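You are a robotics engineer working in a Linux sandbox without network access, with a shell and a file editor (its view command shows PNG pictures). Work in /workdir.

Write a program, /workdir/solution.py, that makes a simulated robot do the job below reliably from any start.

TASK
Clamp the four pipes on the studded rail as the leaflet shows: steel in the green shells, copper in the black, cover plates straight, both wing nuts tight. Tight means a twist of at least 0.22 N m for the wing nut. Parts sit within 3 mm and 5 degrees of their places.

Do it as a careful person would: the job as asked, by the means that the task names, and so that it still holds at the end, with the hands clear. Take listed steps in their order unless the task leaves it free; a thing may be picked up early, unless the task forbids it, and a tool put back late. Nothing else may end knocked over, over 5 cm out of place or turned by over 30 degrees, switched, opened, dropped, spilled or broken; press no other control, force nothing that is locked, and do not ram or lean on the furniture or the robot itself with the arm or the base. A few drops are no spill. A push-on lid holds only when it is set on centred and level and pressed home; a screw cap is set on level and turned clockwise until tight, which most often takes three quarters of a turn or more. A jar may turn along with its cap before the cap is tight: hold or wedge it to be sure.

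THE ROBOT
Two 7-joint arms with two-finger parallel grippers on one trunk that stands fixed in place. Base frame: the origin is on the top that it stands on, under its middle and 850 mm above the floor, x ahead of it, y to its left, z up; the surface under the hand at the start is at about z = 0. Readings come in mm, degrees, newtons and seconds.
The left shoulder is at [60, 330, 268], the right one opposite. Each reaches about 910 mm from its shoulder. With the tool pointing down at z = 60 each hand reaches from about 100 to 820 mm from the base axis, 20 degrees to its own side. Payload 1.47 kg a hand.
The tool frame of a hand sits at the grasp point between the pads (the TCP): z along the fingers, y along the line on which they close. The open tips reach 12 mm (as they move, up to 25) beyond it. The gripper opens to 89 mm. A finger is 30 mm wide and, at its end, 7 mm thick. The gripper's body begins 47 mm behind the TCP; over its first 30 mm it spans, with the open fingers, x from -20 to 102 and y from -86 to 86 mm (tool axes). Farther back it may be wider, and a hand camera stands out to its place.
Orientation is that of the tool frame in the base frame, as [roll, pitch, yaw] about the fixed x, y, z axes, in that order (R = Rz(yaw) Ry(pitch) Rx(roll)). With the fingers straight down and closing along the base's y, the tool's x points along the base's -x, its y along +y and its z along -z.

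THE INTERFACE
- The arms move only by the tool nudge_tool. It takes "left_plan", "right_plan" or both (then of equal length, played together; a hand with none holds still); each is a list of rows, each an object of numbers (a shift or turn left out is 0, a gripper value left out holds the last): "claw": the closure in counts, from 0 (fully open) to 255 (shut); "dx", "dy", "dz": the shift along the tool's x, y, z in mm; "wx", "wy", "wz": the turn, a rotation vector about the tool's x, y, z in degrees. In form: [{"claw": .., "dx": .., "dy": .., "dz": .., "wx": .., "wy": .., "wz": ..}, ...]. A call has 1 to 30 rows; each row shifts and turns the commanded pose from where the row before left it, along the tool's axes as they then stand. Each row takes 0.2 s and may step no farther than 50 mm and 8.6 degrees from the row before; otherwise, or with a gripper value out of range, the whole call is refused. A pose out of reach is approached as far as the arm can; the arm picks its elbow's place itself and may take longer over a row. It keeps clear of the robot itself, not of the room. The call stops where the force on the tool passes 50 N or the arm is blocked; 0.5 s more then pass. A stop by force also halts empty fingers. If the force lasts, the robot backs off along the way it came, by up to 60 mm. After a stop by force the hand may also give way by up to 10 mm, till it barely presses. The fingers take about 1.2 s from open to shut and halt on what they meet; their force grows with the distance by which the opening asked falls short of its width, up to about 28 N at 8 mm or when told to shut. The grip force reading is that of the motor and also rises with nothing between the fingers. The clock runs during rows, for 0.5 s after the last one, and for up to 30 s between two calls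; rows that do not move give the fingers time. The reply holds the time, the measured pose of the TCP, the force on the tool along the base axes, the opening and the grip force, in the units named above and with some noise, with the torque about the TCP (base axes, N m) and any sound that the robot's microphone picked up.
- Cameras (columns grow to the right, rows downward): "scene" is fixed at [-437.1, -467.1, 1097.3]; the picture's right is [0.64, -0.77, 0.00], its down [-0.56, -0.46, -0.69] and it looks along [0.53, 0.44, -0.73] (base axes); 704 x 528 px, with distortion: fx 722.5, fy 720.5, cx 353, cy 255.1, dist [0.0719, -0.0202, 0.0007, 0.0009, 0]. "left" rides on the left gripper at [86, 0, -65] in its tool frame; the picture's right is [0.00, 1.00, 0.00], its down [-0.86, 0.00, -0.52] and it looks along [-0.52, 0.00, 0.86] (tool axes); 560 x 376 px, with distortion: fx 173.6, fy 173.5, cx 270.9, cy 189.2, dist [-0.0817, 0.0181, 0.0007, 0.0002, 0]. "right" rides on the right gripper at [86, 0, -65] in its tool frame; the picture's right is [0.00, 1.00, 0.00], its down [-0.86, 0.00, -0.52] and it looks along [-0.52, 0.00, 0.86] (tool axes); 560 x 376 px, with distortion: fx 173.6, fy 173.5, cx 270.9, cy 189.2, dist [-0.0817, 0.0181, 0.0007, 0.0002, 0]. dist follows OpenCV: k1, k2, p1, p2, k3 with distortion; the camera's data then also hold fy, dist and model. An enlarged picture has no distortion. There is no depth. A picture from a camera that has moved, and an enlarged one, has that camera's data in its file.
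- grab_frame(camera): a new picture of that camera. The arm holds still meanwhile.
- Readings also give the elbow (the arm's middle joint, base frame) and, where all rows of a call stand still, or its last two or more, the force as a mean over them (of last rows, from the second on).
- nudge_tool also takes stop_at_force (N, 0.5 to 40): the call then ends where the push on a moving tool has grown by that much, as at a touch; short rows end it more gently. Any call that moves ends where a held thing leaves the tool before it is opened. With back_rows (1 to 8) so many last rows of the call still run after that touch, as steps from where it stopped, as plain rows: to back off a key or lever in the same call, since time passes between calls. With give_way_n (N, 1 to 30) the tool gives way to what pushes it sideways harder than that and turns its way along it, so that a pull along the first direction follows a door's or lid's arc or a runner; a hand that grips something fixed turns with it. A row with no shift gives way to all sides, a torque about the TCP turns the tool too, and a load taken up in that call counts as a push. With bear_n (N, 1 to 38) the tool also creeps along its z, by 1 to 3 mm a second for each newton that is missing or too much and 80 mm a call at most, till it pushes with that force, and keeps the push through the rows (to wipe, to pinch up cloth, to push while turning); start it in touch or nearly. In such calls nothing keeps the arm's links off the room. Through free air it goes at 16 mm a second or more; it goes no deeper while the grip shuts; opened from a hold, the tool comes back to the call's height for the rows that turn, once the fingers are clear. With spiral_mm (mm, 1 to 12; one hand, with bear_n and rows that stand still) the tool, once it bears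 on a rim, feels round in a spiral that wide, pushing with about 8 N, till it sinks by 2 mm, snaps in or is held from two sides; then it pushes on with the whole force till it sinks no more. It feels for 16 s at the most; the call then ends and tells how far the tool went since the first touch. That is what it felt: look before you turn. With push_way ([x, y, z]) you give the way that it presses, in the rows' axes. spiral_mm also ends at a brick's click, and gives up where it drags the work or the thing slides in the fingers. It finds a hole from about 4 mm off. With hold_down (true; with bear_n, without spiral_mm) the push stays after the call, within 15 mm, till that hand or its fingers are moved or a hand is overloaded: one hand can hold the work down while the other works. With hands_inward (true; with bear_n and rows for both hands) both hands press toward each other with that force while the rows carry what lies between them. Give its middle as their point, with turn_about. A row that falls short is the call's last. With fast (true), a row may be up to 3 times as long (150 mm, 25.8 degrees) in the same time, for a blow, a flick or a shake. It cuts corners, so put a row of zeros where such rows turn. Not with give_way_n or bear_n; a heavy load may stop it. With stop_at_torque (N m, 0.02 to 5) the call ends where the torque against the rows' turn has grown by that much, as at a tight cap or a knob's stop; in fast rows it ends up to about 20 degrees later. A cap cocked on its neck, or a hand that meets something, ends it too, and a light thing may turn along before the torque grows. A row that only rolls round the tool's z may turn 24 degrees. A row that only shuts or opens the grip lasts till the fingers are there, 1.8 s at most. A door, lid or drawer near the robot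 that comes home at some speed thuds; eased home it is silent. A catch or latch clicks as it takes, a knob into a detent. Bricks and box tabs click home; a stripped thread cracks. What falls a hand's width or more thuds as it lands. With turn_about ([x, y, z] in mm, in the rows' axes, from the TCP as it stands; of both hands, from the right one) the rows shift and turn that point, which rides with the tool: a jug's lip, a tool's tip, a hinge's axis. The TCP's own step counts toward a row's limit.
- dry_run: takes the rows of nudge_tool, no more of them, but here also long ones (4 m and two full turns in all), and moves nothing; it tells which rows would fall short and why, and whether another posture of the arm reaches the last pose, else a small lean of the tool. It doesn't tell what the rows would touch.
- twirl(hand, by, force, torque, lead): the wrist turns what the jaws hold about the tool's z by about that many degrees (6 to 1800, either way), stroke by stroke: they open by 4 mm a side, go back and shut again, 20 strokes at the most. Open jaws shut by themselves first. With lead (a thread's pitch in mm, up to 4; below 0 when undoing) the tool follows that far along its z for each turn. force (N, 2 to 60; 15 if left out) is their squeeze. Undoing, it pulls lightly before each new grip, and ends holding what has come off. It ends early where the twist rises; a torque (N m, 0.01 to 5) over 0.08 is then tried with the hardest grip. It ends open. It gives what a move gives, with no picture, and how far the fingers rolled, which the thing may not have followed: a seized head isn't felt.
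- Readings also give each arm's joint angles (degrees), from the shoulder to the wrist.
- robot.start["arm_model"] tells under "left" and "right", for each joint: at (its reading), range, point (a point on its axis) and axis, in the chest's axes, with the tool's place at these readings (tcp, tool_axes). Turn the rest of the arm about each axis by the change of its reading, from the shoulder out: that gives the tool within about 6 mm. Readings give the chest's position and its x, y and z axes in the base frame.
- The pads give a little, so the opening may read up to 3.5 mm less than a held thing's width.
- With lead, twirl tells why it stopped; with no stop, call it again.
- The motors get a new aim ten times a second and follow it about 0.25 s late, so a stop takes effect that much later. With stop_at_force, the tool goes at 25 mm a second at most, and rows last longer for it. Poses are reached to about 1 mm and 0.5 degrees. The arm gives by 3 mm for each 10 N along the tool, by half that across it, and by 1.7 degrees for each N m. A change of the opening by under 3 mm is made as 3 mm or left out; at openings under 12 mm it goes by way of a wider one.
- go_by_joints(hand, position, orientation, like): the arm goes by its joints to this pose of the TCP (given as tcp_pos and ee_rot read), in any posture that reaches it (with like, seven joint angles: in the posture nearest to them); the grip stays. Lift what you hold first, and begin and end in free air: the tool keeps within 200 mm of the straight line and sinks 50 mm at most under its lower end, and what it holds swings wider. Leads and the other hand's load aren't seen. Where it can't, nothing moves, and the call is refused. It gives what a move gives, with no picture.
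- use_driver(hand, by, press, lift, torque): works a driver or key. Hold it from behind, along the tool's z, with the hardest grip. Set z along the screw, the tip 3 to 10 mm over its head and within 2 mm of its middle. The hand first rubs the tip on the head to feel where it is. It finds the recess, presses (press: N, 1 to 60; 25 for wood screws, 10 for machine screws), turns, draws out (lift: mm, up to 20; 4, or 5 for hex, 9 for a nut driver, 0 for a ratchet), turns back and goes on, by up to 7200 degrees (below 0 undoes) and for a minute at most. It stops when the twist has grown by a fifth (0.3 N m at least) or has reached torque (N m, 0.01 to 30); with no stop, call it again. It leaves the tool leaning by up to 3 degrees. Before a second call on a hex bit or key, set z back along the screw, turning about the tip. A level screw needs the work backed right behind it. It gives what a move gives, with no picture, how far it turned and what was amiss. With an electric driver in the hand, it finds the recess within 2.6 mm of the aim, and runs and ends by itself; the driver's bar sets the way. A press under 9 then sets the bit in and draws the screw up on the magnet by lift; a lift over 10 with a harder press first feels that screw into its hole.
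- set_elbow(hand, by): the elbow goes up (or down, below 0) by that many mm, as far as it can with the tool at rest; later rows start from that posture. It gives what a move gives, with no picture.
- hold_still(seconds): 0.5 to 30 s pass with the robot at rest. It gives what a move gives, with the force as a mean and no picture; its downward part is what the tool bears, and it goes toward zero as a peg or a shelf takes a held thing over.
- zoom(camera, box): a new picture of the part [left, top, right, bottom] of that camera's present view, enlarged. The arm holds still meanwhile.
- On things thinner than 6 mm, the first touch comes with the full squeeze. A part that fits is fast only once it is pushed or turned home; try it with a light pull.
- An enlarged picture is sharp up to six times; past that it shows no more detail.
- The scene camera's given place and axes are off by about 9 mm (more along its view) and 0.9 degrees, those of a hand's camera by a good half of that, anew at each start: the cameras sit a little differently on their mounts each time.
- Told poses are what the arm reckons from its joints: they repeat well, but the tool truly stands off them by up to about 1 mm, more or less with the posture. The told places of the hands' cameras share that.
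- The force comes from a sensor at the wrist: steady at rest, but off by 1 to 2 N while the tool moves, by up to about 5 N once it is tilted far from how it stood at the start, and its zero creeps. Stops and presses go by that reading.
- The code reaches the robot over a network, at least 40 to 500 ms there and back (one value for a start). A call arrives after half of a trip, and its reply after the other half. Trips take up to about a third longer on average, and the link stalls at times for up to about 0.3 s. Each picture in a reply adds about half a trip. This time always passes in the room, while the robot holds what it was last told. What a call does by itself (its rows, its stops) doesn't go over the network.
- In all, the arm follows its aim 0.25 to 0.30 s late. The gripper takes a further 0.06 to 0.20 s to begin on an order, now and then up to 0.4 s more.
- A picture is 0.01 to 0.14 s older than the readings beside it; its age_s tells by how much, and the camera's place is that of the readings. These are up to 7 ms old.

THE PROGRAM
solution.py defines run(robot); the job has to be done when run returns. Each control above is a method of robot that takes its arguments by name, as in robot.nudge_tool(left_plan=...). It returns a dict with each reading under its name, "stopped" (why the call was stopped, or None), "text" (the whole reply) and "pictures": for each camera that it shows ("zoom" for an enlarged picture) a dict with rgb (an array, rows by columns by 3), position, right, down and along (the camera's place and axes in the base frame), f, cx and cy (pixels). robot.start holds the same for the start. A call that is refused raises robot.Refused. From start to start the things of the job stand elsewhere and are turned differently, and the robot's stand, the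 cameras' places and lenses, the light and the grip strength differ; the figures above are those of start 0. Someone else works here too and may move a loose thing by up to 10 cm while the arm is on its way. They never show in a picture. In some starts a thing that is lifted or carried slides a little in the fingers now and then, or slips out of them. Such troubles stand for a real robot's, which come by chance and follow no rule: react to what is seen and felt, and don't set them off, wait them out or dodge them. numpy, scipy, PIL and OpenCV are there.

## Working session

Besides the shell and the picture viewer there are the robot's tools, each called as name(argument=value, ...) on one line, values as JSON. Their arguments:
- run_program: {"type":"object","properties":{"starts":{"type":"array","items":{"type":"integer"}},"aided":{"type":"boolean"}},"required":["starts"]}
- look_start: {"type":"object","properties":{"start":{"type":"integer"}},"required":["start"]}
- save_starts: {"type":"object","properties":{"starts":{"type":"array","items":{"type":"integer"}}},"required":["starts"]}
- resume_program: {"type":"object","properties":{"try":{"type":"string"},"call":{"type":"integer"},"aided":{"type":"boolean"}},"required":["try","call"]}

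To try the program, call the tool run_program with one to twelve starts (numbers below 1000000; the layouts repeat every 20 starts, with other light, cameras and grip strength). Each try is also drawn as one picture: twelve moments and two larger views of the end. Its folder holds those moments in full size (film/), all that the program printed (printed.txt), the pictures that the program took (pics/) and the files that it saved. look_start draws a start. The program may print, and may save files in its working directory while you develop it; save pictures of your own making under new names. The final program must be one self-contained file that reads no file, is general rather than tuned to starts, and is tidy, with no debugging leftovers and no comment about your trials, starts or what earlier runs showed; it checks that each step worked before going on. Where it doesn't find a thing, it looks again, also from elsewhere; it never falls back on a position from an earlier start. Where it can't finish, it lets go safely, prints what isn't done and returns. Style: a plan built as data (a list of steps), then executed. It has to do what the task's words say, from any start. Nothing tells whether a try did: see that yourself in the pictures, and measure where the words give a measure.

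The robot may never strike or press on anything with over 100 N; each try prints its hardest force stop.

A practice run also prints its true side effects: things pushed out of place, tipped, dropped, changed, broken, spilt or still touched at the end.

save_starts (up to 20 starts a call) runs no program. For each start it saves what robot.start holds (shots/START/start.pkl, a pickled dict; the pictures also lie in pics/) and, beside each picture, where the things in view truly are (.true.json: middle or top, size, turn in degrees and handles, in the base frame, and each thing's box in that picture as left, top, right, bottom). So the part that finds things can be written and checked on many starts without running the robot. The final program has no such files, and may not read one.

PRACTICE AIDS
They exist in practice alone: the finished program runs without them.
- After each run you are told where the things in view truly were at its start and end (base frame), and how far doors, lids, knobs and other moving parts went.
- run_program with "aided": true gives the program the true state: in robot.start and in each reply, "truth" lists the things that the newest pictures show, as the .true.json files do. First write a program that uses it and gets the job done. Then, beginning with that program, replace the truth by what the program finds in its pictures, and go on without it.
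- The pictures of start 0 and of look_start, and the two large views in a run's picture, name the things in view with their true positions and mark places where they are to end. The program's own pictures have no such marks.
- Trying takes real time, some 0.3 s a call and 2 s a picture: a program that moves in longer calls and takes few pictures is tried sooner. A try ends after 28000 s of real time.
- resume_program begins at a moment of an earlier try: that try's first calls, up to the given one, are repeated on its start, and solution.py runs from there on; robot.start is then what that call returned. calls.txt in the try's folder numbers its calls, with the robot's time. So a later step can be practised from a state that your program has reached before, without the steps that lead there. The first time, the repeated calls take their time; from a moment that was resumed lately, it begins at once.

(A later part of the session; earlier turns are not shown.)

```bash
cd /workdir && cat src/e1_view.py src/e2_fit.py
```

```text
# ---------------------------------------------------------------- pictures

CAMERA = shift(86, 0, -65) @ turn(y=-31.24) @ turn(z=90)      # the hand camera in the tool's frame, as built
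BINS = 8                # the directions into which edges are sorted


def blur(image, sigma):
    return cv2.GaussianBlur(image, (0, 0), sigma)


def sample(image, pixels):
    flat = pixels.reshape(1, -1, 2) if pixels.ndim == 2 else pixels
    values = cv2.remap(image, flat.astype(np.float32), None, cv2.INTER_LINEAR, borderMode=cv2.BORDER_REPLICATE)
    return values[0] if pixels.ndim == 2 else values


class View:
    """An enlarged picture from a hand's camera."""

    def __init__(self, picture, hand):
        self.hand, self.tool, self.gap = hand, hand.pose, hand.gap
        self.rgb, self.focal, self.centre = picture['rgb'], picture['f'], np.array([picture['cx'], picture['cy']])
        self.size = np.array(self.rgb.shape[1::-1])
        self.smooth = blur(self.rgb.astype(np.float32), 1.0)
        self.tone = np.log(self.smooth + 30)
        self.cache = {}
        self.robot = self.fingers() + hand.cell.robot_solids()

    @property
    def camera(self):
        return self.tool @ self.hand.camera

    def pixels(self, points):
        """Where points of the camera's frame show."""
        return points[..., :2] / np.maximum(points[..., 2:], 1.0) * self.focal + self.centre

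    def where(self, points):
        """Where points of the base frame show."""
        return self.pixels(apply(inverse(self.camera), points))

    def shows(self, pixels, border=2):
        return ((pixels > border) & (pixels < self.size - 1 - border)).all(-1)

    def point(self, pixel, height):
        """The point at this height that shows at a pixel."""
        ray = self.camera[:3, :3] @ np.r_[(pixel - self.centre) / self.focal, 1]
        return self.camera[:3, 3] + ray * (height - self.camera[2, 3]) / ray[2]

    def scale(self, point):
        """Pixels for each mm at a point of the base frame."""
        return self.focal / max(apply(inverse(self.camera), point)[2], 1.0)

    def likeness(self, colour):
        """How much each pixel looks like a colour, from 0 to 1."""
        if colour not in self.cache:
            self.cache[colour] = colour_likeness(self.smooth, colour)
        return self.cache[colour]

    def edges(self):
        """For each direction, how clearly a sharp edge runs across it at each pixel, from 0 to 1."""
        if 'edges' not in self.cache:
            across, down = (cv2.Sobel(self.tone, cv2.CV_32F, *order) / 8 for order in ((1, 0), (0, 1)))
            xx, xy, yy = (blur((a * b).sum(2), 0.7) for a, b in ((across, across), (across, down), (down, down)))
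            grain = np.sqrt(np.percentile(xx + yy, 30))
            maps = []
            for heading in np.arange(BINS) * np.pi / BINS:
                c, s = np.cos(heading), np.sin(heading)
                power = np.maximum(xx * c * c + 2 * xy * c * s + yy * s * s, 0).astype(np.float32)
                ridge = np.maximum(np.sqrt(power) - 0.8 * blur(np.sqrt(power), 3.5) - grain, 0)
                maps.append(np.minimum(ridge / 0.025, 1) * (power / (xx + yy + 1e-9)) ** 2)
            self.cache['edges'] = np.array(maps, np.float32)
        return self.cache['edges']

    def fingers(self):
        """The fingers as solids."""
        y, z = self.gap / 2, finger_reach(self.gap)
        pieces = [((-16.5, y, -40), (16.5, y + 7, z)), ((-7, y, -40), (7, y + 14, z - 8)), ((-20, y - 2, -60), (22, y + 30, z - 36))]
        return [box(np.multiply(low, (1, side, 1)), np.multiply(high, (1, side, 1)), self.tool) for low, high in pieces for side in (1, -1)]


def colour_likeness(rgb, colour):
    red, green, blue = np.moveaxis(rgb, -1, 0) + 8
    light = rgb.mean(-1) + 8
    warmth = (red - blue) / (red + blue)
    if colour == 'green':
        likeness = ((green - np.maximum(red, blue)) / green - 0.06) / 0.12
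    elif colour == 'black':
        likeness = np.minimum((0.75 - light / np.percentile(light, 70)) / 0.2, (0.24 - np.abs(warmth)) / 0.08)
        likeness = np.minimum(likeness, 1 - colour_likeness(rgb, 'green'))
    elif colour == 'brass':
        likeness = np.minimum((warmth - 0.1) / 0.1, (green / red - 0.6) / 0.1)
    elif colour == 'copper':
        likeness = np.minimum((warmth - 0.1) / 0.1, (0.75 - green / red) / 0.1)
    elif colour == 'wood':
        likeness = (warmth - 0.15) / 0.15
    else:
        likeness = np.minimum((0.22 - np.abs(warmth)) / 0.1, 1 - colour_likeness(rgb, 'green'))
    return np.clip(likeness, 0, 1).astype(np.float32)


def hidden_by(solids, eye, points):
    """Which points one of the solids hides from the eye."""
    hidden = np.zeros(len(points), bool)
    for pose, half in solids:
        back = inverse(pose)
        start = apply(back, eye)
        ways = apply(back, points) - start + 1e-9
        first, second = (-half - start) / ways, (half - start) / ways
        enter, leave = np.minimum(first, second).max(1), np.maximum(first, second).min(1)
        hidden |= (enter < leave) & (leave > 0) & (enter < 1 - 1.5 / np.linalg.norm(ways, axis=1))
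    return hidden


def in_the_way(views, solids, point, radius):
    """The solids that may hide something within a radius of a point."""
    return [(pose, half) for pose, half in solids
            if any(hidden_by([(pose, half + radius)], view.camera[:3, 3], point[None])[0] for view in views)]


def snap(hand, points, margin):
    """A view that holds these points of the base frame, with a margin round them."""
    lens = hand.cell.robot.start['pictures'][hand.side]
    size = np.array(lens['rgb'].shape[1::-1], float)
    local = apply(inverse(hand.pose @ hand.camera), np.reshape(points, (-1, 3)))
    local = (local[:, None] + margin * np.array([(1, 0, 0), (-1, 0, 0), (0, 1, 0), (0, -1, 0)])).reshape(-1, 3)
    local[:, :2] = np.clip(local[:, :2] / np.maximum(local[:, 2:], 1), -1.7, 1.7)
    local[:, 2] = 1
    matrix = np.array([[lens['f'], 0, lens['cx']], [0, lens['fy'], lens['cy']], [0, 0, 1]])
    raw = cv2.projectPoints(local, np.zeros(3), np.zeros(3), matrix, np.array(lens['dist'], float))[0][:, 0]
    half = size / 2 * np.clip((np.ptp(raw, axis=0) / size).max(), 1 / 6, 0.9)
    middle = np.clip((raw.min(0) + raw.max(0)) / 2, half, size - half)
    frame = np.round(np.r_[middle - half, middle + half]).astype(int).tolist()
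    return View(hand.cell.call('zoom', camera=hand.side, box=frame)['pictures']['zoom'], hand)


def sight_poses(hand, point, distance, slants, unlike, solids):
    """Tool poses from which the camera sees a point freely, with their costs, the nearest first."""
    options = []
    for yaw, bearing, slant in itertools.product(range(0, 360, 30), (0, 45, -45, 90, -90), slants):
        way = apply(turn(z=yaw + bearing) @ turn(y=-slant), UP)
        tool = turn(z=yaw) @ DOWN
        tool[:3, 3] = point + distance * way - apply(tool, hand.camera[:3, 3])
        if unlike is None or angle(way, unlike - point) > 28:
            options.append((sum(apart(hand.pose, tool)) + 3 * (slant - slants[0]) ** 2 / 10 + abs(bearing), tool, way))
    costs, tools, ways = map(np.array, zip(*options))
    reaches = np.arange(45, distance, 15.0)
    hidden = np.maximum(30 * (1 - reaches / distance) - distance_to_boxes(point + reaches[:, None] * ways[:, None], solids), 0).max(1)
    costs += 30 * hidden
    free = finger_room(solids, tools, [hand.gap]) > 25
    return [(costs[i], tools[i]) for i in np.argsort(costs) if free[i]]


def go_to_see(cell, point, distance, slants, unlike=None, without=None):
    """Takes a camera to a clear sight of a point, from another side than `unlike`; returns its hand, or None."""
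    for hand in cell.hands[::-1] if point[1] > 300 else cell.hands:
        for _, tool in sight_poses(hand, point, distance, slants, unlike, cell.solids(without))[:25]:
            if postures := hand.postures([tool], hand.body(), margin=24):
                with contextlib.suppress(Trouble):
                    hand.travel([tool], postures[0][1])
                    return hand
    return None

# ---------------------------------------------------------------- fitting shapes to pictures

class Outline:
    """The edges of a shape that show in a view, when it has a pose (local) in the camera's frame."""

    def __init__(self, view, shape, local, solids=(), every=1):
        rays = unit(inverse(local)[:3, 3] - shape.points)
        first, second = (rays * shape.first).sum(1), (rays * shape.second).sum(1)
        chosen = np.flatnonzero((first * second < 0) | (shape.sharp & (first > 0) & (second > 0)))[::every]
        points, rays, ways = shape.points[chosen], rays[chosen], shape.ways[chosen]
        bulge, outward = unit(shape.first[chosen] + shape.second[chosen]), np.cross(ways, rays)
        weights = np.linalg.norm(outward, axis=1) * shape.spacing * every
        outward = unit(outward) * np.where((outward * bulge).sum(1) < 0, -1, 1)[:, None]
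        march = rays[:, None] * np.geomspace(0.7, 2 * shape.half.max(), 14)[:, None]
        rim = (first * second < 0)[chosen] & ~shape.holds((points + 0.8 * outward)[:, None] - march).any(1)
        seen = apply(local, points)
        pixels = view.pixels(seen)
        along, out = (view.pixels(apply(local, points + 0.2 * way)) - pixels for way in (ways, outward))
        normals = unit(along[:, ::-1] * (1, -1))
        normals *= np.where((normals * out).sum(1) < 0, -1, 1)[:, None]
        keep = ~shape.holds((points + 0.5 * bulge)[:, None] + march).any(1)
        self.length = weights[keep].sum()
        if solids:
            keep &= view.shows(pixels) & ~hidden_by(solids, view.camera[:3, 3], apply(view.camera, seen))
        self.view, self.points, self.pixels, self.normals = view, points[keep], pixels[keep], normals[keep]
        self.rim, self.weights, self.scales = rim[keep], weights[keep], view.focal / np.maximum(seen[keep, 2], 1)
        self.bins = np.round(np.arctan2(*self.normals.T[::-1]) * BINS / np.pi).astype(int) % BINS

    def contrast(self, colour, pixels, steps):
        """The likeness to a colour a step inside and a step outside the edge."""
        likeness = self.view.likeness(colour)
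        return sample(likeness, pixels - steps), sample(likeness, pixels + steps)

    def matches(self, colour, reach):
        """For each point, the pixel within reach that is likeliest its edge, and how much that counts."""
        span = np.maximum(reach * self.scales, 2.0)
        steps = span[:, None] * np.linspace(-1, 1, int(np.clip(4 * span.max(), 9, 61)) | 1)
        line = self.pixels[:, None] + steps[..., None] * self.normals[:, None]
        across, along = self.normals[:, None], self.normals[:, None, ::-1] * (1, -1)
        slope = sum(sample(self.view.tone, line + 0.7 * across + k * along) - sample(self.view.tone, line - 0.7 * across + k * along)
                    for k in (-1.5, 0, 1.5))
        strength = np.linalg.norm(slope, axis=2) / 4.2
        merit = np.sqrt(np.minimum(strength, 0.15)) * np.exp(-0.7 * (steps / span[:, None]) ** 2)
        if colour:
            inner, outer = self.contrast(colour, line, across * np.maximum(0.8 * self.scales, 2)[:, None, None])
            merit *= np.where(self.rim[:, None], 0.4 + 0.3 * inner + np.maximum(inner - outer, 0), 1)
        peaks = (strength[:, 1:-1] > strength[:, :-2]) & (strength[:, 1:-1] >= strength[:, 2:])
        rows, best = np.arange(len(steps)), np.argmax(merit[:, 1:-1] * peaks, 1) + 1
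        before, peak, after = (strength[rows, best + k] for k in (-1, 0, 1))
        fine = np.clip(0.5 * (before - after) / np.minimum(before - 2 * peak + after, -1e-9), -0.5, 0.5)
        offsets = steps[rows, best] + fine * (steps[:, 1] - steps[:, 0])
        weights = self.weights * peaks.any(1) * np.clip((peak - 0.008) / 0.04, 0, 1)
        return self.pixels + offsets[:, None] * self.normals, weights

    def evidence(self, colour):
        """How many mm of edge speak for the shape being there, less those that speak against it."""
        if not len(self.points):
            return 0.0
        steps = np.maximum(0.6 * self.scales, 1.0)[:, None, None] * np.linspace(-1, 1, 5)[:, None]
        line = np.clip(np.round(self.pixels[:, None] + steps * self.normals[:, None]), 0, self.view.size - 1).astype(int)
        merit = self.view.edges()[self.bins[:, None], line[..., 1], line[..., 0]].max(1) - 0.35
        if colour:
            inner, outer = self.contrast(colour, self.pixels, self.normals * np.maximum(1.2 * self.scales, 2)[:, None])
            merit += self.rim * (inner - 0.4 * outer - 0.6)
        return float(merit @ self.weights)


def adjust(sights, spread, reaches):
    """The parameters with which the shapes fit their views best.

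    A sight is (view, shape, colour, solids, place); place turns the parameters into the shape's
    pose in the camera's frame. The spread tells how far from zero each parameter is likely to be.
    """
    spread = np.array(spread, float)
    values = np.zeros(len(spread))
    for reach in reaches:
        slopes, misfits, weights = [], [], []
        for view, shape, colour, solids, place in sights:
            outline = Outline(view, shape, place(values), solids, every=1 + (reach > 2))
            if not len(outline.points):
                continue
            targets, weight = outline.matches(colour, reach)
            trials = np.array([place(values + step) for step in np.vstack([0 * values, 0.01 * np.diag(spread)])])
            across = ((view.pixels(apply(trials, outline.points)) - targets) * outline.normals).sum(2) / outline.scales
            slopes.append((across[1:] - across[0]).T / 0.01)
            misfits.append(across[0])
            weights.append(weight)
        if not slopes:
            break
        slopes, misfits, weights = np.vstack(slopes), np.concatenate(misfits), np.concatenate(weights)
        step, tolerance = np.zeros(len(spread)), max(reach / 3.5, 0.25)
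        for _ in range(6):
            trust = weights / (1 + ((misfits + slopes @ step) / tolerance) ** 2) / tolerance ** 2 / 10
            step = -np.linalg.solve((slopes.T * trust) @ slopes + np.eye(len(spread)), (slopes.T * trust) @ misfits + values / spread)
        values = values + step * spread
    return values


def nudged(pose, six, axes=np.eye(4)):
    """A pose shifted along, and turned about its own middle round, the given axes."""
    frame = axes.copy()
    frame[:3, 3] = pose[:3, 3]
    return frame @ twist(six) @ inverse(frame) @ pose


def refine(views, shape, colour, pose, spread, reaches, solids=(), axes=np.eye(4)):
    """The pose near the given one that fits the views best."""
    sights = [(view, shape, colour, [*solids, *view.fingers()], lambda six, back=inverse(view.camera): back @ nudged(pose, six, axes))
              for view in views]
    return nudged(pose, adjust(sights, spread, reaches), axes)


def judge(views, shape, colour, pose, solids=()):
    """The evidence for a pose, for each mm of edge that ought to show, and in all."""
    outlines = [Outline(view, shape, inverse(view.camera) @ pose, [*solids, *view.fingers()]) for view in views]
    evidence = sum(outline.evidence(colour) for outline in outlines)
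    return evidence / (sum(max(outline.weights.sum(), 0.5 * outline.length) for outline in outlines) + 1), evidence


class Scanner:
    """A coarse map of a view, for sliding outlines over it."""

    def __init__(self, view, colour, scale, cell):
        self.view, self.shrink, self.cell = view, min(1.0, 1 / (scale * cell)), max(cell, 1 / scale)
        wide = np.ones((int(1.2 * cell * scale) * 2 + 1,) * 2, np.uint8)
        maps = [blur(cv2.dilate(edges, wide), 0.7 * cell * scale) - 0.4 for edges in view.edges()]
        maps += [view.likeness(colour) - 0.7, 0.1 - 0.4 * view.likeness(colour)] if colour else [0 * maps[0]] * 2
        self.maps = np.array([cv2.resize(layer, None, fx=self.shrink, fy=self.shrink, interpolation=cv2.INTER_AREA) for layer in maps])
        self.windows = {}

    def slide(self, outline, radius):
        """The best merit of an outline within a radius (mm) of where it is, and the shift in pixels that has it."""
        reach = int(radius / self.cell) + 1
        if reach not in self.windows:
            padded = np.pad(self.maps, [(0, 0)] + [(2 * reach + 1,) * 2] * 2, constant_values=-0.03)
            self.windows[reach] = np.lib.stride_tricks.sliding_window_view(padded, (2 * reach + 1,) * 2, (1, 2))
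        windows, rim = self.windows[reach], outline.rim
        steps = outline.normals[rim] * 1.8 * self.cell * outline.scales[rim, None]
        pixels = np.vstack([outline.pixels, outline.pixels[rim] - steps, outline.pixels[rim] + steps])
        layers = np.r_[outline.bins, np.repeat([BINS, BINS + 1], rim.sum())]
        weights = np.r_[outline.weights, outline.weights[rim], outline.weights[rim]].astype(np.float32)
        cells = np.clip(np.round((pixels + 0.5) * self.shrink - 0.5).astype(int) + reach + 1, 0, np.array(windows.shape[2:0:-1]) - 1)
        merits = np.tensordot(weights, windows[layers, cells[:, 1], cells[:, 0]], 1)
        row, column = np.unravel_index(np.argmax(merits), merits.shape)
        return float(merits[row, column]), np.array([column - reach, row - reach]) / self.shrink

    def place(self, shape, pose, radius, every=3):
        """The best merit of a shape when it is slid level from a pose, and the pose that has it."""
        view = self.view
        merit, pixels = self.slide(Outline(view, shape, inverse(view.camera) @ pose, every=every), radius)
        return merit, shift(*view.point(view.where(pose[:3, 3]) + pixels, pose[2, 3]) - pose[:3, 3]) @ pose
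```

```bash
cd /workdir && cat src/e3_find.py src/e4_setup.py
```

```text
# ---------------------------------------------------------------- finding parts

@dataclass
class Fit:
    quality: float
    evidence: float
    pose: np.ndarray


def laid(kind, pose, height):
    """A pose raised or lowered until the part's lowest point is at a height."""
    return shift(z=height - apply(pose, kind.shape.corners)[:, 2].min()) @ pose


def seated(cell, kind, pose, eye):
    """A pose slid along the line of sight until the part touches what is under it."""
    way = (pose[:3, 3] - eye) / (eye[2] - pose[2, 3])
    steps = np.arange(-30, 40, 0.2)[:, None, None] * way
    points = apply(pose, kind.shape.points[::3]) + steps
    touching = (points[..., 2] <= cell.ground(points) + 0.1).any(1)
    return shift(*steps[np.argmax(touching), 0]) @ pose


def lying_poses(cell, kind, point, margin):
    """The poses in which a part may lie at a point: flat on something, or leaning over the board's edge."""
    bases = [(np.eye(4), float(cell.ground(point)))]
    local = apply(inverse(cell.board @ BOARD[0]), point)[:2]
    for axis, beyond in enumerate(np.abs(local) - BOARD[1][:2]):
        if -margin < beyond < kind.shape.half[0]:
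            edge = np.cross(UP, cell.board[:3, axis] * np.sign(local[axis]))
            bases += [(twist([0, 0, 0, *edge * tilt]), 0.0) for tilt in (14, 28)]
    for rest, (tilt, height) in itertools.product(kind.rests, bases):
        for yaw in np.arange(0, 180 if abs(rest[2, 2]) > 0.99 else 360, kind.yaw_step):
            yield laid(kind, shift(*point) @ tilt @ turn(z=yaw) @ rest, height)


def fit_part(views, kind, pose, solids, spread, reaches, axes=np.eye(4)):
    """The fit near a pose; the spread is along and round the given axes."""
    pose = refine(views, kind.shape, kind.colour, pose, spread, reaches, solids, axes)
    return Fit(*judge(views, kind.shape, kind.colour, pose, solids), pose)


def fit_pipe(view, kind, pose, solids, along, aside):
    """The fit of a pipe that may lie so far along and aside from a pose, by the coloured caps on its ends."""
    tint, eye = view.tone @ np.float32(kind.cap_tint), view.camera[:3, 3]
    ring = np.array([(x, *point) for x in (-109, 109) for point in arc(0, 0, kind.shape.half[1], count=73)])
    points, normals = apply(pose, ring), unit(ring * (0, 1, 1)) @ pose[:3, :3].T
    facing = (unit(eye - points) * normals).sum(1) > 0.25
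    seen = facing & view.shows(view.where(points), 6) & ~hidden_by([*solids, *view.fingers()], eye, points)
    if seen.sum() < 10:
        return Fit(0.0, 0.0, pose)
    for fineness in (1, 0.25):
        steps = [np.linspace(-reach, reach, count) * fineness for reach, count in ((along, 25), (aside, 13), (aside / 2, 7))]
        moves = np.array(list(itertools.product(*steps)))
        trials = np.array([pose @ twist([x, y, 0, 0, 0, yaw]) for x, y, yaw in moves])
        inner, cap, outer = (sample(tint, view.where(apply(trials, ring[seen] * (1 + x / 109, 1, 1)))) for x in (-2.5, 0, 2.5))
        merits = (cap - 0.6 * inner - 0.4 * outer).sum(1)
        pose = trials[np.argmax(merits * (1 - moves ** 2 @ (0, 0.003, 0.015)))]
    return Fit(merits.max() / max(seen.sum(), 0.5 * facing.sum()), merits.max(), pose)


def polish(cell, views, kind, pose, solids):
    """The best fit of a lying part near a pose; it lies flat unless a tilt fits clearly better."""
    eye, depth = views[0].camera[:3, 3], 0.01 if len(views) < 2 else 2
    if kind.cap_tint:
        return fit_pipe(views[-1], kind, seated(cell, kind, pose, eye), solids, 10, 8)
    free = fit_part(views, kind, seated(cell, kind, pose, eye), solids, [4, 4, depth, 7, 7, 7], [4, 3, 2, 1.5])
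    free = fit_part(views, kind, seated(cell, kind, free.pose, eye), solids, [3, 3, depth, 5, 5, 5], [2, 1.2, 0.8])
    ups = [(rest @ twin)[2, :3] for rest in kind.rests for twin in kind.twins]
    up = min(ups, key=lambda up: angle(up, free.pose[2, :3]))
    if angle(up, free.pose[2, :3]) > 7:
        return free
    level = seated(cell, kind, free.pose @ aligning(up, free.pose[2, :3]), eye)
    flat = fit_part(views, kind, level, solids, [3, 3, 0.01, 0.01, 0.01, 4], [2.5, 1.5, 1, 0.8])
    return flat if flat.quality > free.quality - 0.07 else free


def level_wings(cell, pose):
    """A nut's pose with its wings level, unless it leans on something: it rolls at the least touch."""
    if abs(pose[2, 0]) > 0.36:
        return pose
    ups = [(rest @ twin)[2, :3] for rest in NUT.rests for twin in NUT.twins if rest[2, 0] == 0]
    points = apply(pose, NUT.shape.corners)
    height = min(cell.ground(points), key=lambda height: abs(height - points[:, 2].min()))
    return laid(NUT, pose @ aligning(min(ups, key=lambda up: angle(up, pose[2, :3])), pose[2, :3]), height)


def identify(cell, views, kind, point, radius, guess=None, without=None):
    """The best fit of a part within a radius of a point, in any way that it may lie."""
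    solids = in_the_way(views, cell.screens(without), point, radius + kind.shape.half[0])
    expected = [] if guess is None else [polish(cell, views, kind, guess, solids)]
    if expected and kind.cap_tint:
        return expected[0]
    scanners = [Scanner(view, kind.colour, view.scale(point), kind.grain) for view in views]
    trials = [scanners[0].place(kind.shape, pose, radius) for pose in lying_poses(cell, kind, point, radius)]
    trials.sort(key=lambda trial: -trial[0])
    for scanner in scanners[1:]:
        eye = views[0].camera[:3, 3]
        trials = [(merit + scanner.place(kind.shape, seated(cell, kind, pose, eye), 4)[0], pose) for merit, pose in trials[:40]]
        trials.sort(key=lambda trial: -trial[0])
    fits = expected + [polish(cell, views, kind, pose, solids) for _, pose in trials[:kind.trials]]
    fit = max(fits, key=lambda fit: fit.evidence)
    return Fit(fit.quality, fit.evidence, level_wings(cell, fit.pose)) if kind is NUT else fit


def signs_of(view, kind, size):
    """For each pixel, how much it looks like a piece of a part of this kind and size."""
    span = size * view.scale(view.point(view.size / 2, 20))
    edges = np.sort([blur(layer, 0.35 * span) for layer in view.edges()], 0)
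    if kind is NUT:
        return blur(cv2.dilate(view.likeness(kind.colour), np.ones((9, 9))), 0.2 * span) * edges[:4].mean(0) / 0.25
    return view.likeness(kind.colour) * np.minimum(edges[-1 if kind.cap_tint else -3] / 0.04, 1)


def likely_points(cell, view, kind):
    """Points at which a view may show a part that is not yet known, the likeliest first."""
    step, size = 3, min(kind.shape.half[0], 40)
    xs, ys = np.meshgrid(np.arange(-300, 320, step), np.arange(-620, 560, step), indexing='ij')
    grid = apply(cell.board, np.c_[xs.ravel(), ys.ravel(), np.full(xs.size, 20)])
    pixels = view.where(grid).reshape(*xs.shape, 2)
    signs = sample(signs_of(view, kind, size), pixels) * view.shows(pixels)
    while True:
        lit = np.flatnonzero(signs > 0.02)
        hiding = [(pose, half + 5) for pose, half in cell.screens() + view.robot]
        signs.flat[lit[hidden_by(hiding, view.camera[:3, 3], grid[lit])]] = 0
        heap = blur(signs, 0.45 * size / step)
        if heap.max() < 0.12:
            return
        point = grid[np.argmax(heap)]
        signs[np.linalg.norm(grid - point, axis=1).reshape(xs.shape) < size] = 0
        yield point


def examine(cell, hand, kind, point, radius, guess=None):
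    """Looks closely round a point, and adds the part that shows there, if there is a new one."""
    fit = identify(cell, [snap(hand, point, kind.shape.half[0] + radius)], kind, point, radius, guess)
    if fit.quality > kind.least and distance_to_boxes(fit.pose[None, :3, 3], cell.screens())[0] > 6:
        cell.parts.append(Part(kind, fit.pose))
        return True
    return False


def discover(cell, view, kind):
    """Adds the parts that a view shows, at their places on the board or elsewhere."""
    for home in apply(cell.board, np.reshape(kind.homes, (-1, 3))):
        if view.shows(view.where(home), 30) and distance_to_boxes(home[None], cell.screens())[0] > 3:
            examine(cell, view.hand, kind, home, 8, shift(*home - cell.board[:3, 3]) @ cell.board)
    failures = 0
    for point in likely_points(cell, view, kind):
        if failures > 2 or cell.count(kind) >= kind.count:
            break
        failures += not examine(cell, view.hand, kind, point, 0.5 * kind.shape.half[0] + 6)


def survey(cell, kinds, near=None):
    """Looks over the bench, from one side and then from another, until all parts of these kinds are known."""
    spots, views = list(apply(cell.board, SPOTS)), []
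    if near is not None:
        spots = [near, near] + sorted(spots, key=lambda spot: np.linalg.norm(spot - near))
    for spot in spots * 2:
        missing, key = [kind for kind in kinds if cell.count(kind) < kind.count], tuple(np.round(spot / 20))
        if not missing:
            break
        if hand := go_to_see(cell, spot, 310, (14, 4, 26), unlike=cell.eyes.get(key)):
            views.append(snap(hand, spot, 190))
            cell.eyes[key] = views[-1].camera[:3, 3]
            for kind in missing:
                discover(cell, views[-1], kind)
    return views

# ---------------------------------------------------------------- finding the board and the rail

def calibrate(cell):
    """Finds how each hand's camera sits on its mount, from how the fingers show in it."""
    for hand in cell.hands:
        views = []
        for gap in (WIDE_OPEN, 30):
            hand.open(gap)
            corners = itertools.product((16, -16), (hand.gap / 2 + 10, -hand.gap / 2 - 10), (finger_reach(hand.gap), -12))
            views.append(snap(hand, apply(hand.pose, list(corners)), 14))
        sights = [(view, finger_shape(view.gap), 'black', [], lambda six: inverse(hand.camera @ twist(six))) for view in views]
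        for spread, reaches in (([6, 6, 8, 0.01, 0.01, 0.01], [12, 9, 6, 4, 2.5, 1.5, 1]), ([3, 3, 3, 0.6, 0.6, 0.6], [1.5, 1, 0.7, 0.7])):
            hand.camera = hand.camera @ twist(adjust(sights, spread, reaches))
        hand.open(WIDE_OPEN)


def match_board(view):
    """The board's pose at which its outline best parts grey from wood, and how many mm of it do."""
    step, low, high = 4, np.array([-300, -1000]), np.array([900, 1100])
    xs, ys = np.meshgrid(*map(np.arange, low, high, (step, step)), indexing='ij')
    pixels = view.where(np.dstack([xs, ys, np.full(xs.shape, BOARD_TOP / 2)]))
    wood = (sample(view.likeness('wood'), pixels) - 0.5) * view.shows(pixels)
    across, along = np.meshgrid(*[np.arange(-150, 151) * step] * 2, indexing='ij')
    matches = []
    for yaw in np.arange(-24, 25, 1.5):
        local = apply(inverse(turn(z=yaw) @ BOARD[0]), np.dstack([across, along, 0 * along]))
        beyond = (np.abs(local[..., :2]) - BOARD[1][:2]).max(-1)
        merits = cv2.filter2D(wood, -1, np.sign(beyond) * (np.abs(beyond) < 16), borderType=cv2.BORDER_CONSTANT)
        best = np.argmax(merits)
        matches.append((merits.flat[best] * step * step / 16, shift(xs.flat[best], ys.flat[best]) @ turn(z=yaw)))
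    return max(matches, key=lambda match: match[0])


def refine_board(cell, views, spread, reaches):
    cell.board = refine(views, BOARD_SHAPE, 'steel', cell.board, [spread, spread, 0.01, 0.01, 0.01, spread / 4], reaches, cell.screens())


def find_board(cell):
    hand = cell.hands[0]
    for y in (0, -150, 150):
        hand.travel([shift(310, y, 400) @ turn(z=180) @ DOWN])
        view = snap(hand, (250, y, 0), 700)
        length, board = match_board(view)
        if length > 600:
            cell.board = cell.rail = board
            refine_board(cell, [view], 5, [10, 6, 4, 3])
            cell.rail = cell.board
            return
    raise Trouble('the board was not found')


def fit_rail(cell, views, rail, spread, reaches):
    """The fit of the rail and the shells on it, near a pose."""
    placed = [part for part in cell.parts if part.placed]
    pieces = [(RAIL, None, shift(z=SEAT), None)] + [(part.kind.shape, part.kind.colour, inverse(cell.rail) @ part.pose, part)
                                                    for part in placed if part.kind in (GREEN, BLACK)]
    others = {piece[3]: [solid for part in cell.parts if part is not piece[3] and part.pose[2, 3] > SEAT for solid in part.solids()]
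              for piece in pieces}
    sights = [(view, shape, colour, moved(rail @ inverse(cell.rail), others[part]) + view.fingers(),
               lambda six, seen=inverse(view.camera) @ rail, place=place: seen @ twist(six) @ place)
              for view in views for shape, colour, place, part in pieces]
    six = adjust(sights, spread, reaches)
    outlines = [(Outline(view, shape, place(six), solids), colour) for view, shape, colour, solids, place in sights]
    evidence = sum(outline.evidence(colour) for outline, colour in outlines)
    return Fit(evidence / (sum(outline.weights.sum() for outline, _ in outlines) + 50), evidence, rail @ twist(six))


def find_rail(cell):
    """Measures the rail from two opposite sides, so that the camera's errors cancel."""
    hand = cell.hands[0]
    for radius, yaws, height in ((25, 6, 255), (120, 40, 330)):
        views = []
        for yaw, x in ((180, 30), (0, -10)):
            hand.travel([cell.rail @ shift(x, 0, height) @ turn(z=yaw) @ DOWN])
            views.append(snap(hand, apply(cell.rail, [(x, y, SEAT) for x in (-50, 50) for y in (-100, 100)]), radius))
        top = cell.rail @ shift(z=SEAT)
        scanner = Scanner(views[0], None, views[0].scale(top[:3, 3]), 1.2)
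        _, top = max((scanner.place(RAIL, top @ turn(z=yaw), radius) for yaw in np.arange(-yaws, yaws + 1, 1.5)), key=lambda trial: trial[0])
        fit = max((fit_rail(cell, views, guess, [3, 3, 2, 0.01, 0.01, 1.5], [4, 3, 2, 1.5, 1, 1, 0.7])
                   for guess in (top @ shift(z=-SEAT), cell.rail)), key=lambda fit: fit.evidence)
        if fit.quality > 0.1:
            move_rail(cell, shift(z=-fit.pose[2, 3]) @ fit.pose)
            return
    raise Trouble('the rail was not found')


def move_rail(cell, rail):
    for part in cell.parts:
        if part.pose[2, 3] > SEAT:
            part.pose = rail @ inverse(cell.rail) @ part.pose
    cell.rail = rail


def get_ready(cell):
    """Finds the board, the rail and the parts."""
    calibrate(cell)
    find_board(cell)
    find_rail(cell)
    views = survey(cell, [PLATE, GREEN, BLACK, NUT]) + survey(cell, [COPPER, STEEL], apply(cell.board, STEEL.homes[1]))
    refine_board(cell, views, 3, [4, 3, 2, 1.5, 1])
    if apart(cell.board, cell.rail)[0] < 8:
        cell.board = shift(*cell.rail[:3, 3] - cell.board[:3, 3]) @ cell.board
```

```bash
cd /workdir && cat src/f_choose.py
```

```text
# ---------------------------------------------------------------- choosing a grip

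HOVER, LIFT = 65.0, 45.0        # how far the tool stands off before it takes a part, and how far it lifts it
EASY_REACH = (380, -150)        # round here an arm can come at a part from any side


@dataclass
class Carry:
    """One way to take a part and put it somewhere."""
    hand: Hand
    grip: Grip
    opening: float
    goal: np.ndarray
    final: bool
    taking: np.ndarray      # the arm's postures at both ends
    setting: np.ndarray


def finger_room(solids, tools, gaps, backs=(0,)):
    """How far the gripper stays from the solids at each tool pose, at these openings and distances back."""
    balls = np.vstack([gripper_balls(gap) - (0, 0, back, 0) for gap in gaps for back in backs])
    centres = apply(tools, balls[:, :3])
    middle = centres.mean((0, 1))
    reach = np.linalg.norm(centres - middle, axis=2).max() + 50
    near = [solid for solid in solids if distance_to_boxes(middle[None], [solid])[0] < reach]
    return (distance_to_boxes(centres, near) - balls[:, 3]).min(1)


def openings(width):
    return min(width + 16, WIDE_OPEN), min(width + 8, WIDE_OPEN)


def failures(part, grip):
    """How often a grip like this one has failed on the part."""
    return sum(other.width == grip.width and apart(other.pose, grip.pose)[1] < 20 for other in part.shunned)


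def usable_grips(cell, part, grips):
    """The grips that leave room round the fingers where the part lies, as (cost, grip, opening)."""
    solids, found = cell.solids(part), []
    for width in {grip.width for grip in grips}:
        group = [grip for grip in grips if grip.width == width and (part.pose @ grip.pose)[2, 2] < -0.45 and failures(part, grip) < 2]
        if not group:
            continue
        tools = part.pose @ np.array([grip.pose for grip in group])
        shut = finger_room(solids, tools, [width])
        group, tools, shut = [grip for grip, room in zip(group, shut) if room > 0.5], tools[shut > 0.5], shut[shut > 0.5]
        for extra, opening in enumerate(openings(width) if group else ()):
            rooms = np.minimum(shut, finger_room(solids, tools, [opening], (0, 20)))
            found += [(grip.cost + 0.3 * extra + 1.5 / (room + 0.5) + 1 + tool[2, 2] + 1.5 * failures(part, grip), grip, opening)
                      for grip, tool, room in zip(group, tools, rooms) if room > 0.5]
    return sorted(found, key=lambda entry: entry[0])


def way_in(tool):
    """The poses through which the tool takes a part."""
    return [tool @ shift(z=-HOVER), tool @ shift(z=-HOVER / 2), tool, shift(z=LIFT) @ tool]


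def headroom(kind, pose):
    """The height above a pose from which a part is let down, or to which it is lifted."""
    return max(STUD_TIP + 12 - (pose[2, 3] - kind.shape.half[2]), LIFT) if pose[2, 3] > SEAT else LIFT


def way_down(kind, goal, grip_pose):
    """The poses through which the tool sets a part down and leaves it; on its stud a nut is also turned."""
    tool, drop = goal @ grip_pose, headroom(kind, goal)
    turning = [tool @ turn(z=yaw) for yaw in (45, 90, 135, 185)] if kind is NUT and goal[2, 3] > SEAT else []
    return [shift(z=drop) @ tool, shift(z=drop / 2) @ tool, shift(z=1.5) @ tool, tool @ shift(z=-30), *turning]


def choose_carry(cell, part, usable, goals, final):
    """The best of the usable grips that also serves at one of the goals, or None."""
    solids, goals = cell.solids(part), np.array(goals)
    best, least, tried, trials = None, np.inf, set(), 0
    for cost, grip, opening in usable:
        if cost > least or trials > 60:
            break
        tools = goals @ grip.pose
        lean = 1 + tools[:, 2, 2]
        rooms = np.zeros(len(goals))
        steep = lean < (0.15 if final else 0.6)
        if steep.any():
            rooms[steep] = finger_room(solids, shift(z=0.8) @ tools[steep], [grip.width, openings(grip.width)[1]])
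        costs = cost + 1.5 / (np.maximum(rooms, 0) + 1) + (15 if final else 1) * lean
        for hand in cell.hands:
            heading = hand.side, *np.round(grip.pose[:3, 1:3].ravel(), 1)
            choices = [i for i in np.argsort(costs) if rooms[i] > 0.5 and costs[i] < least and (heading, i) not in tried]
            if not choices or heading in tried:
                continue
            trials += 1
            taking = hand.postures(way_in(part.pose @ grip.pose), gripper_balls(opening))
            if not taking:
                tried.add(heading)
            for i in choices[:8] if taking else ():
                tried.add((heading, i))
                setting = hand.postures(way_down(part.kind, goals[i], grip.pose), gripper_balls(grip.width), without=part)
                if not setting:
                    continue
                total = costs[i] + max(taking[0][0] + setting[0][0] - 200, 0) / 200 + 0.3 * (hand.side == 'left')
                if total < least:
                    best, least = Carry(hand, grip, opening, goals[i], final, taking[0][1], setting[0][1]), total
    return best


def room_round(cell, part, points):
    """How much room the gripper would have round a part at each of these points, which lie on one level."""
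    others = [(pose, half) for pose, half in cell.solids(part) if pose[2, 3] + half[2] > points[0, 2] + 1]
    return np.minimum(distance_to_boxes(points + 6 * UP, others), distance_to_boxes(points + 70 * UP, others) - 40)


def handiness(cell, part, points):
    return np.minimum(room_round(cell, part, points), 75) - 0.12 * np.linalg.norm(points[:, :2] - EASY_REACH, axis=1)


def free_spots(cell, part, count=3):
    """Places on the board with room all round, where a part can be put down to be taken anew."""
    grid = apply(cell.board, list(itertools.product(range(-60, 250, 15), range(-385, 385, 15), [BOARD_TOP])))
    merit = np.where(room_round(cell, part, grid) > part.kind.shape.half[0] + 8, handiness(cell, part, grid), -np.inf)
    spots = []
    while len(spots) < count and np.isfinite(merit.max()):
        spots.append(grid[np.argmax(merit)])
        merit[np.linalg.norm(grid - spots[-1], axis=1) < 70] = -np.inf
    return spots


def overturn(pose, goals):
    """By how much a part has to be tipped to stand as at one of its goals."""
    return min(angle(pose[2, :3], goal[2, :3]) for goal in goals)


def plan_carry(cell, part, goals):
    """A carry to one of the goals, or else to a free spot where the part lies better."""
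    kind = part.kind
    usable = usable_grips(cell, part, kind.grips)
    if carry := choose_carry(cell, part, [entry for entry in usable if entry[1].final], goals, True):
        return carry
    upright, on_side = ([rest @ twin for rest in kind.rests for twin in kind.twins[:2]
                         if abs(rest[2, 0]) < 0.01 and abs(overturn(rest @ twin, goals) - tipped) < 1] for tipped in (0, 90))
    rocking = [turn(x=tilt) @ upright[0] for tilt in (26, -26)]       # it falls upright from these
    spots = free_spots(cell, part)
    for rests in (rocking, on_side) if kind is NUT else (upright[:1], rocking, on_side):
        stops = [laid(kind, shift(*spot) @ turn(z=yaw) @ rest, BOARD_TOP) for spot in spots for rest in rests for yaw in range(0, 360, 45)]
        if stops and (carry := choose_carry(cell, part, usable, stops, False)):
            return carry
    return None


# ---------------------------------------------------------------- raking a part out of a tight place

@dataclass
class Rake:
    """One way to push a part over the bench with the shut fingers."""
    hand: Hand
    start: np.ndarray       # the tool's pose behind the part
    way: np.ndarray
    posture: np.ndarray = None

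    def poses(self):
        end = shift(*self.way) @ self.start
        return [*way_in(self.start)[:3], *between(self.start, end, 3), end @ shift(z=-LIFT)]


FINGER_ENDS = np.array([(x, y, finger_reach(0)) for x in (-15.5, 15.5) for y in (-6.6, 6.6)])


def rake_poses():
    """Poses of the shut gripper, upright and leaning, with the lowest part of its fingers at the origin."""
    leans = [(0, 0)] + [lean for size in (15, -15, 30, -30, 45, -45) for lean in ((0, size), (size, 0))]
    for (roll, pitch), yaw in itertools.product(leans, range(0, 360, 15)):
        tool = turn(z=yaw) @ DOWN @ turn(roll, pitch) @ shift(6 * np.sign(pitch), 0, 4 - finger_reach(0))
        yield shift(z=-apply(tool, FINGER_ENDS)[:, 2].min()) @ tool


def free_ways(cell, part):
    """The shifts that slide a part to a handier place without its meeting anything, the best first."""
    start = np.r_[part.pose[:2, 3], cell.ground(part.pose[:3, 3])]
    ways = np.array([(*way, 0) for length in (30, 60, 110) for way in arc(0, 0, length)])
    gains = handiness(cell, part, start + ways) - handiness(cell, part, start[None]) - 0.05 * np.linalg.norm(ways, axis=1)
    others = [(pose, half) for pose, half in cell.solids(part) if pose[2, 3] + half[2] > start[2] + 1]
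    outline = apply(part.pose, part.kind.shape.points[::7])
    least = min(distance_to_boxes(outline, others).min(), 3) - 0.5
    for gain, way in sorted(zip(gains, ways), key=lambda pair: -pair[0]):
        stays_level = (cell.ground(start + way + [(*edge, 0) for edge in arc(0, 0, 15)]) <= start[2]).all()
        if gain > 0 and stays_level and distance_to_boxes(outline + np.linspace(0, way, 15)[:, None], others).min() > least:
            yield way


def poses_behind(cell, part, way):
    """The poses in which the shut fingers stand close behind a part, just above the bench."""
    waiting, found = np.array(list(rake_poses())), []
    for back in np.arange(12, part.kind.shape.half[0] + 35, 2.5):
        tools = shift(*part.pose[:2, 3] - back * unit(way)[:2], 2) @ waiting
        tools[:, 2, 3] += cell.ground(apply(tools, FINGER_ENDS * (1.2, 1.5, 1))).max(1)
        clear = finger_room(part.solids(), tools, [0], (0, 12, 30)) > 1.5
        found.append(tools[clear])
        if not len(waiting := waiting[~clear]):
            break
    return np.concatenate(found)


def plan_rake(cell, part):
    """A push that leaves a part where it is easier to take, or None."""
    solids = cell.solids(part)
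    for way in itertools.islice(free_ways(cell, part), 30):
        tools = poses_behind(cell, part, way)
        rooms = np.min([finger_room(solids, tools, [0], (0, 20, 45)), finger_room(solids, tools, [30], (HOVER,)),
                        *[finger_room(solids, shift(*share * way) @ tools, [0]) for share in np.linspace(0, 1, 7)]], 0)
        flatness = np.abs(tools[:, :3, 1] @ unit(way))
        costs = 3 / np.maximum(rooms, 1) + 3 * tools[:, 2, 2] - flatness + cell.random.uniform(0, 0.3, len(tools))
        for i, hand in itertools.product([i for i in np.argsort(costs) if rooms[i] > 1][:10], cell.hands):
            rake = Rake(hand, tools[i], way)
            if postures := hand.postures(rake.poses(), gripper_balls(0), without=part):
                rake.posture = postures[0][1]
                return rake
    return None
```

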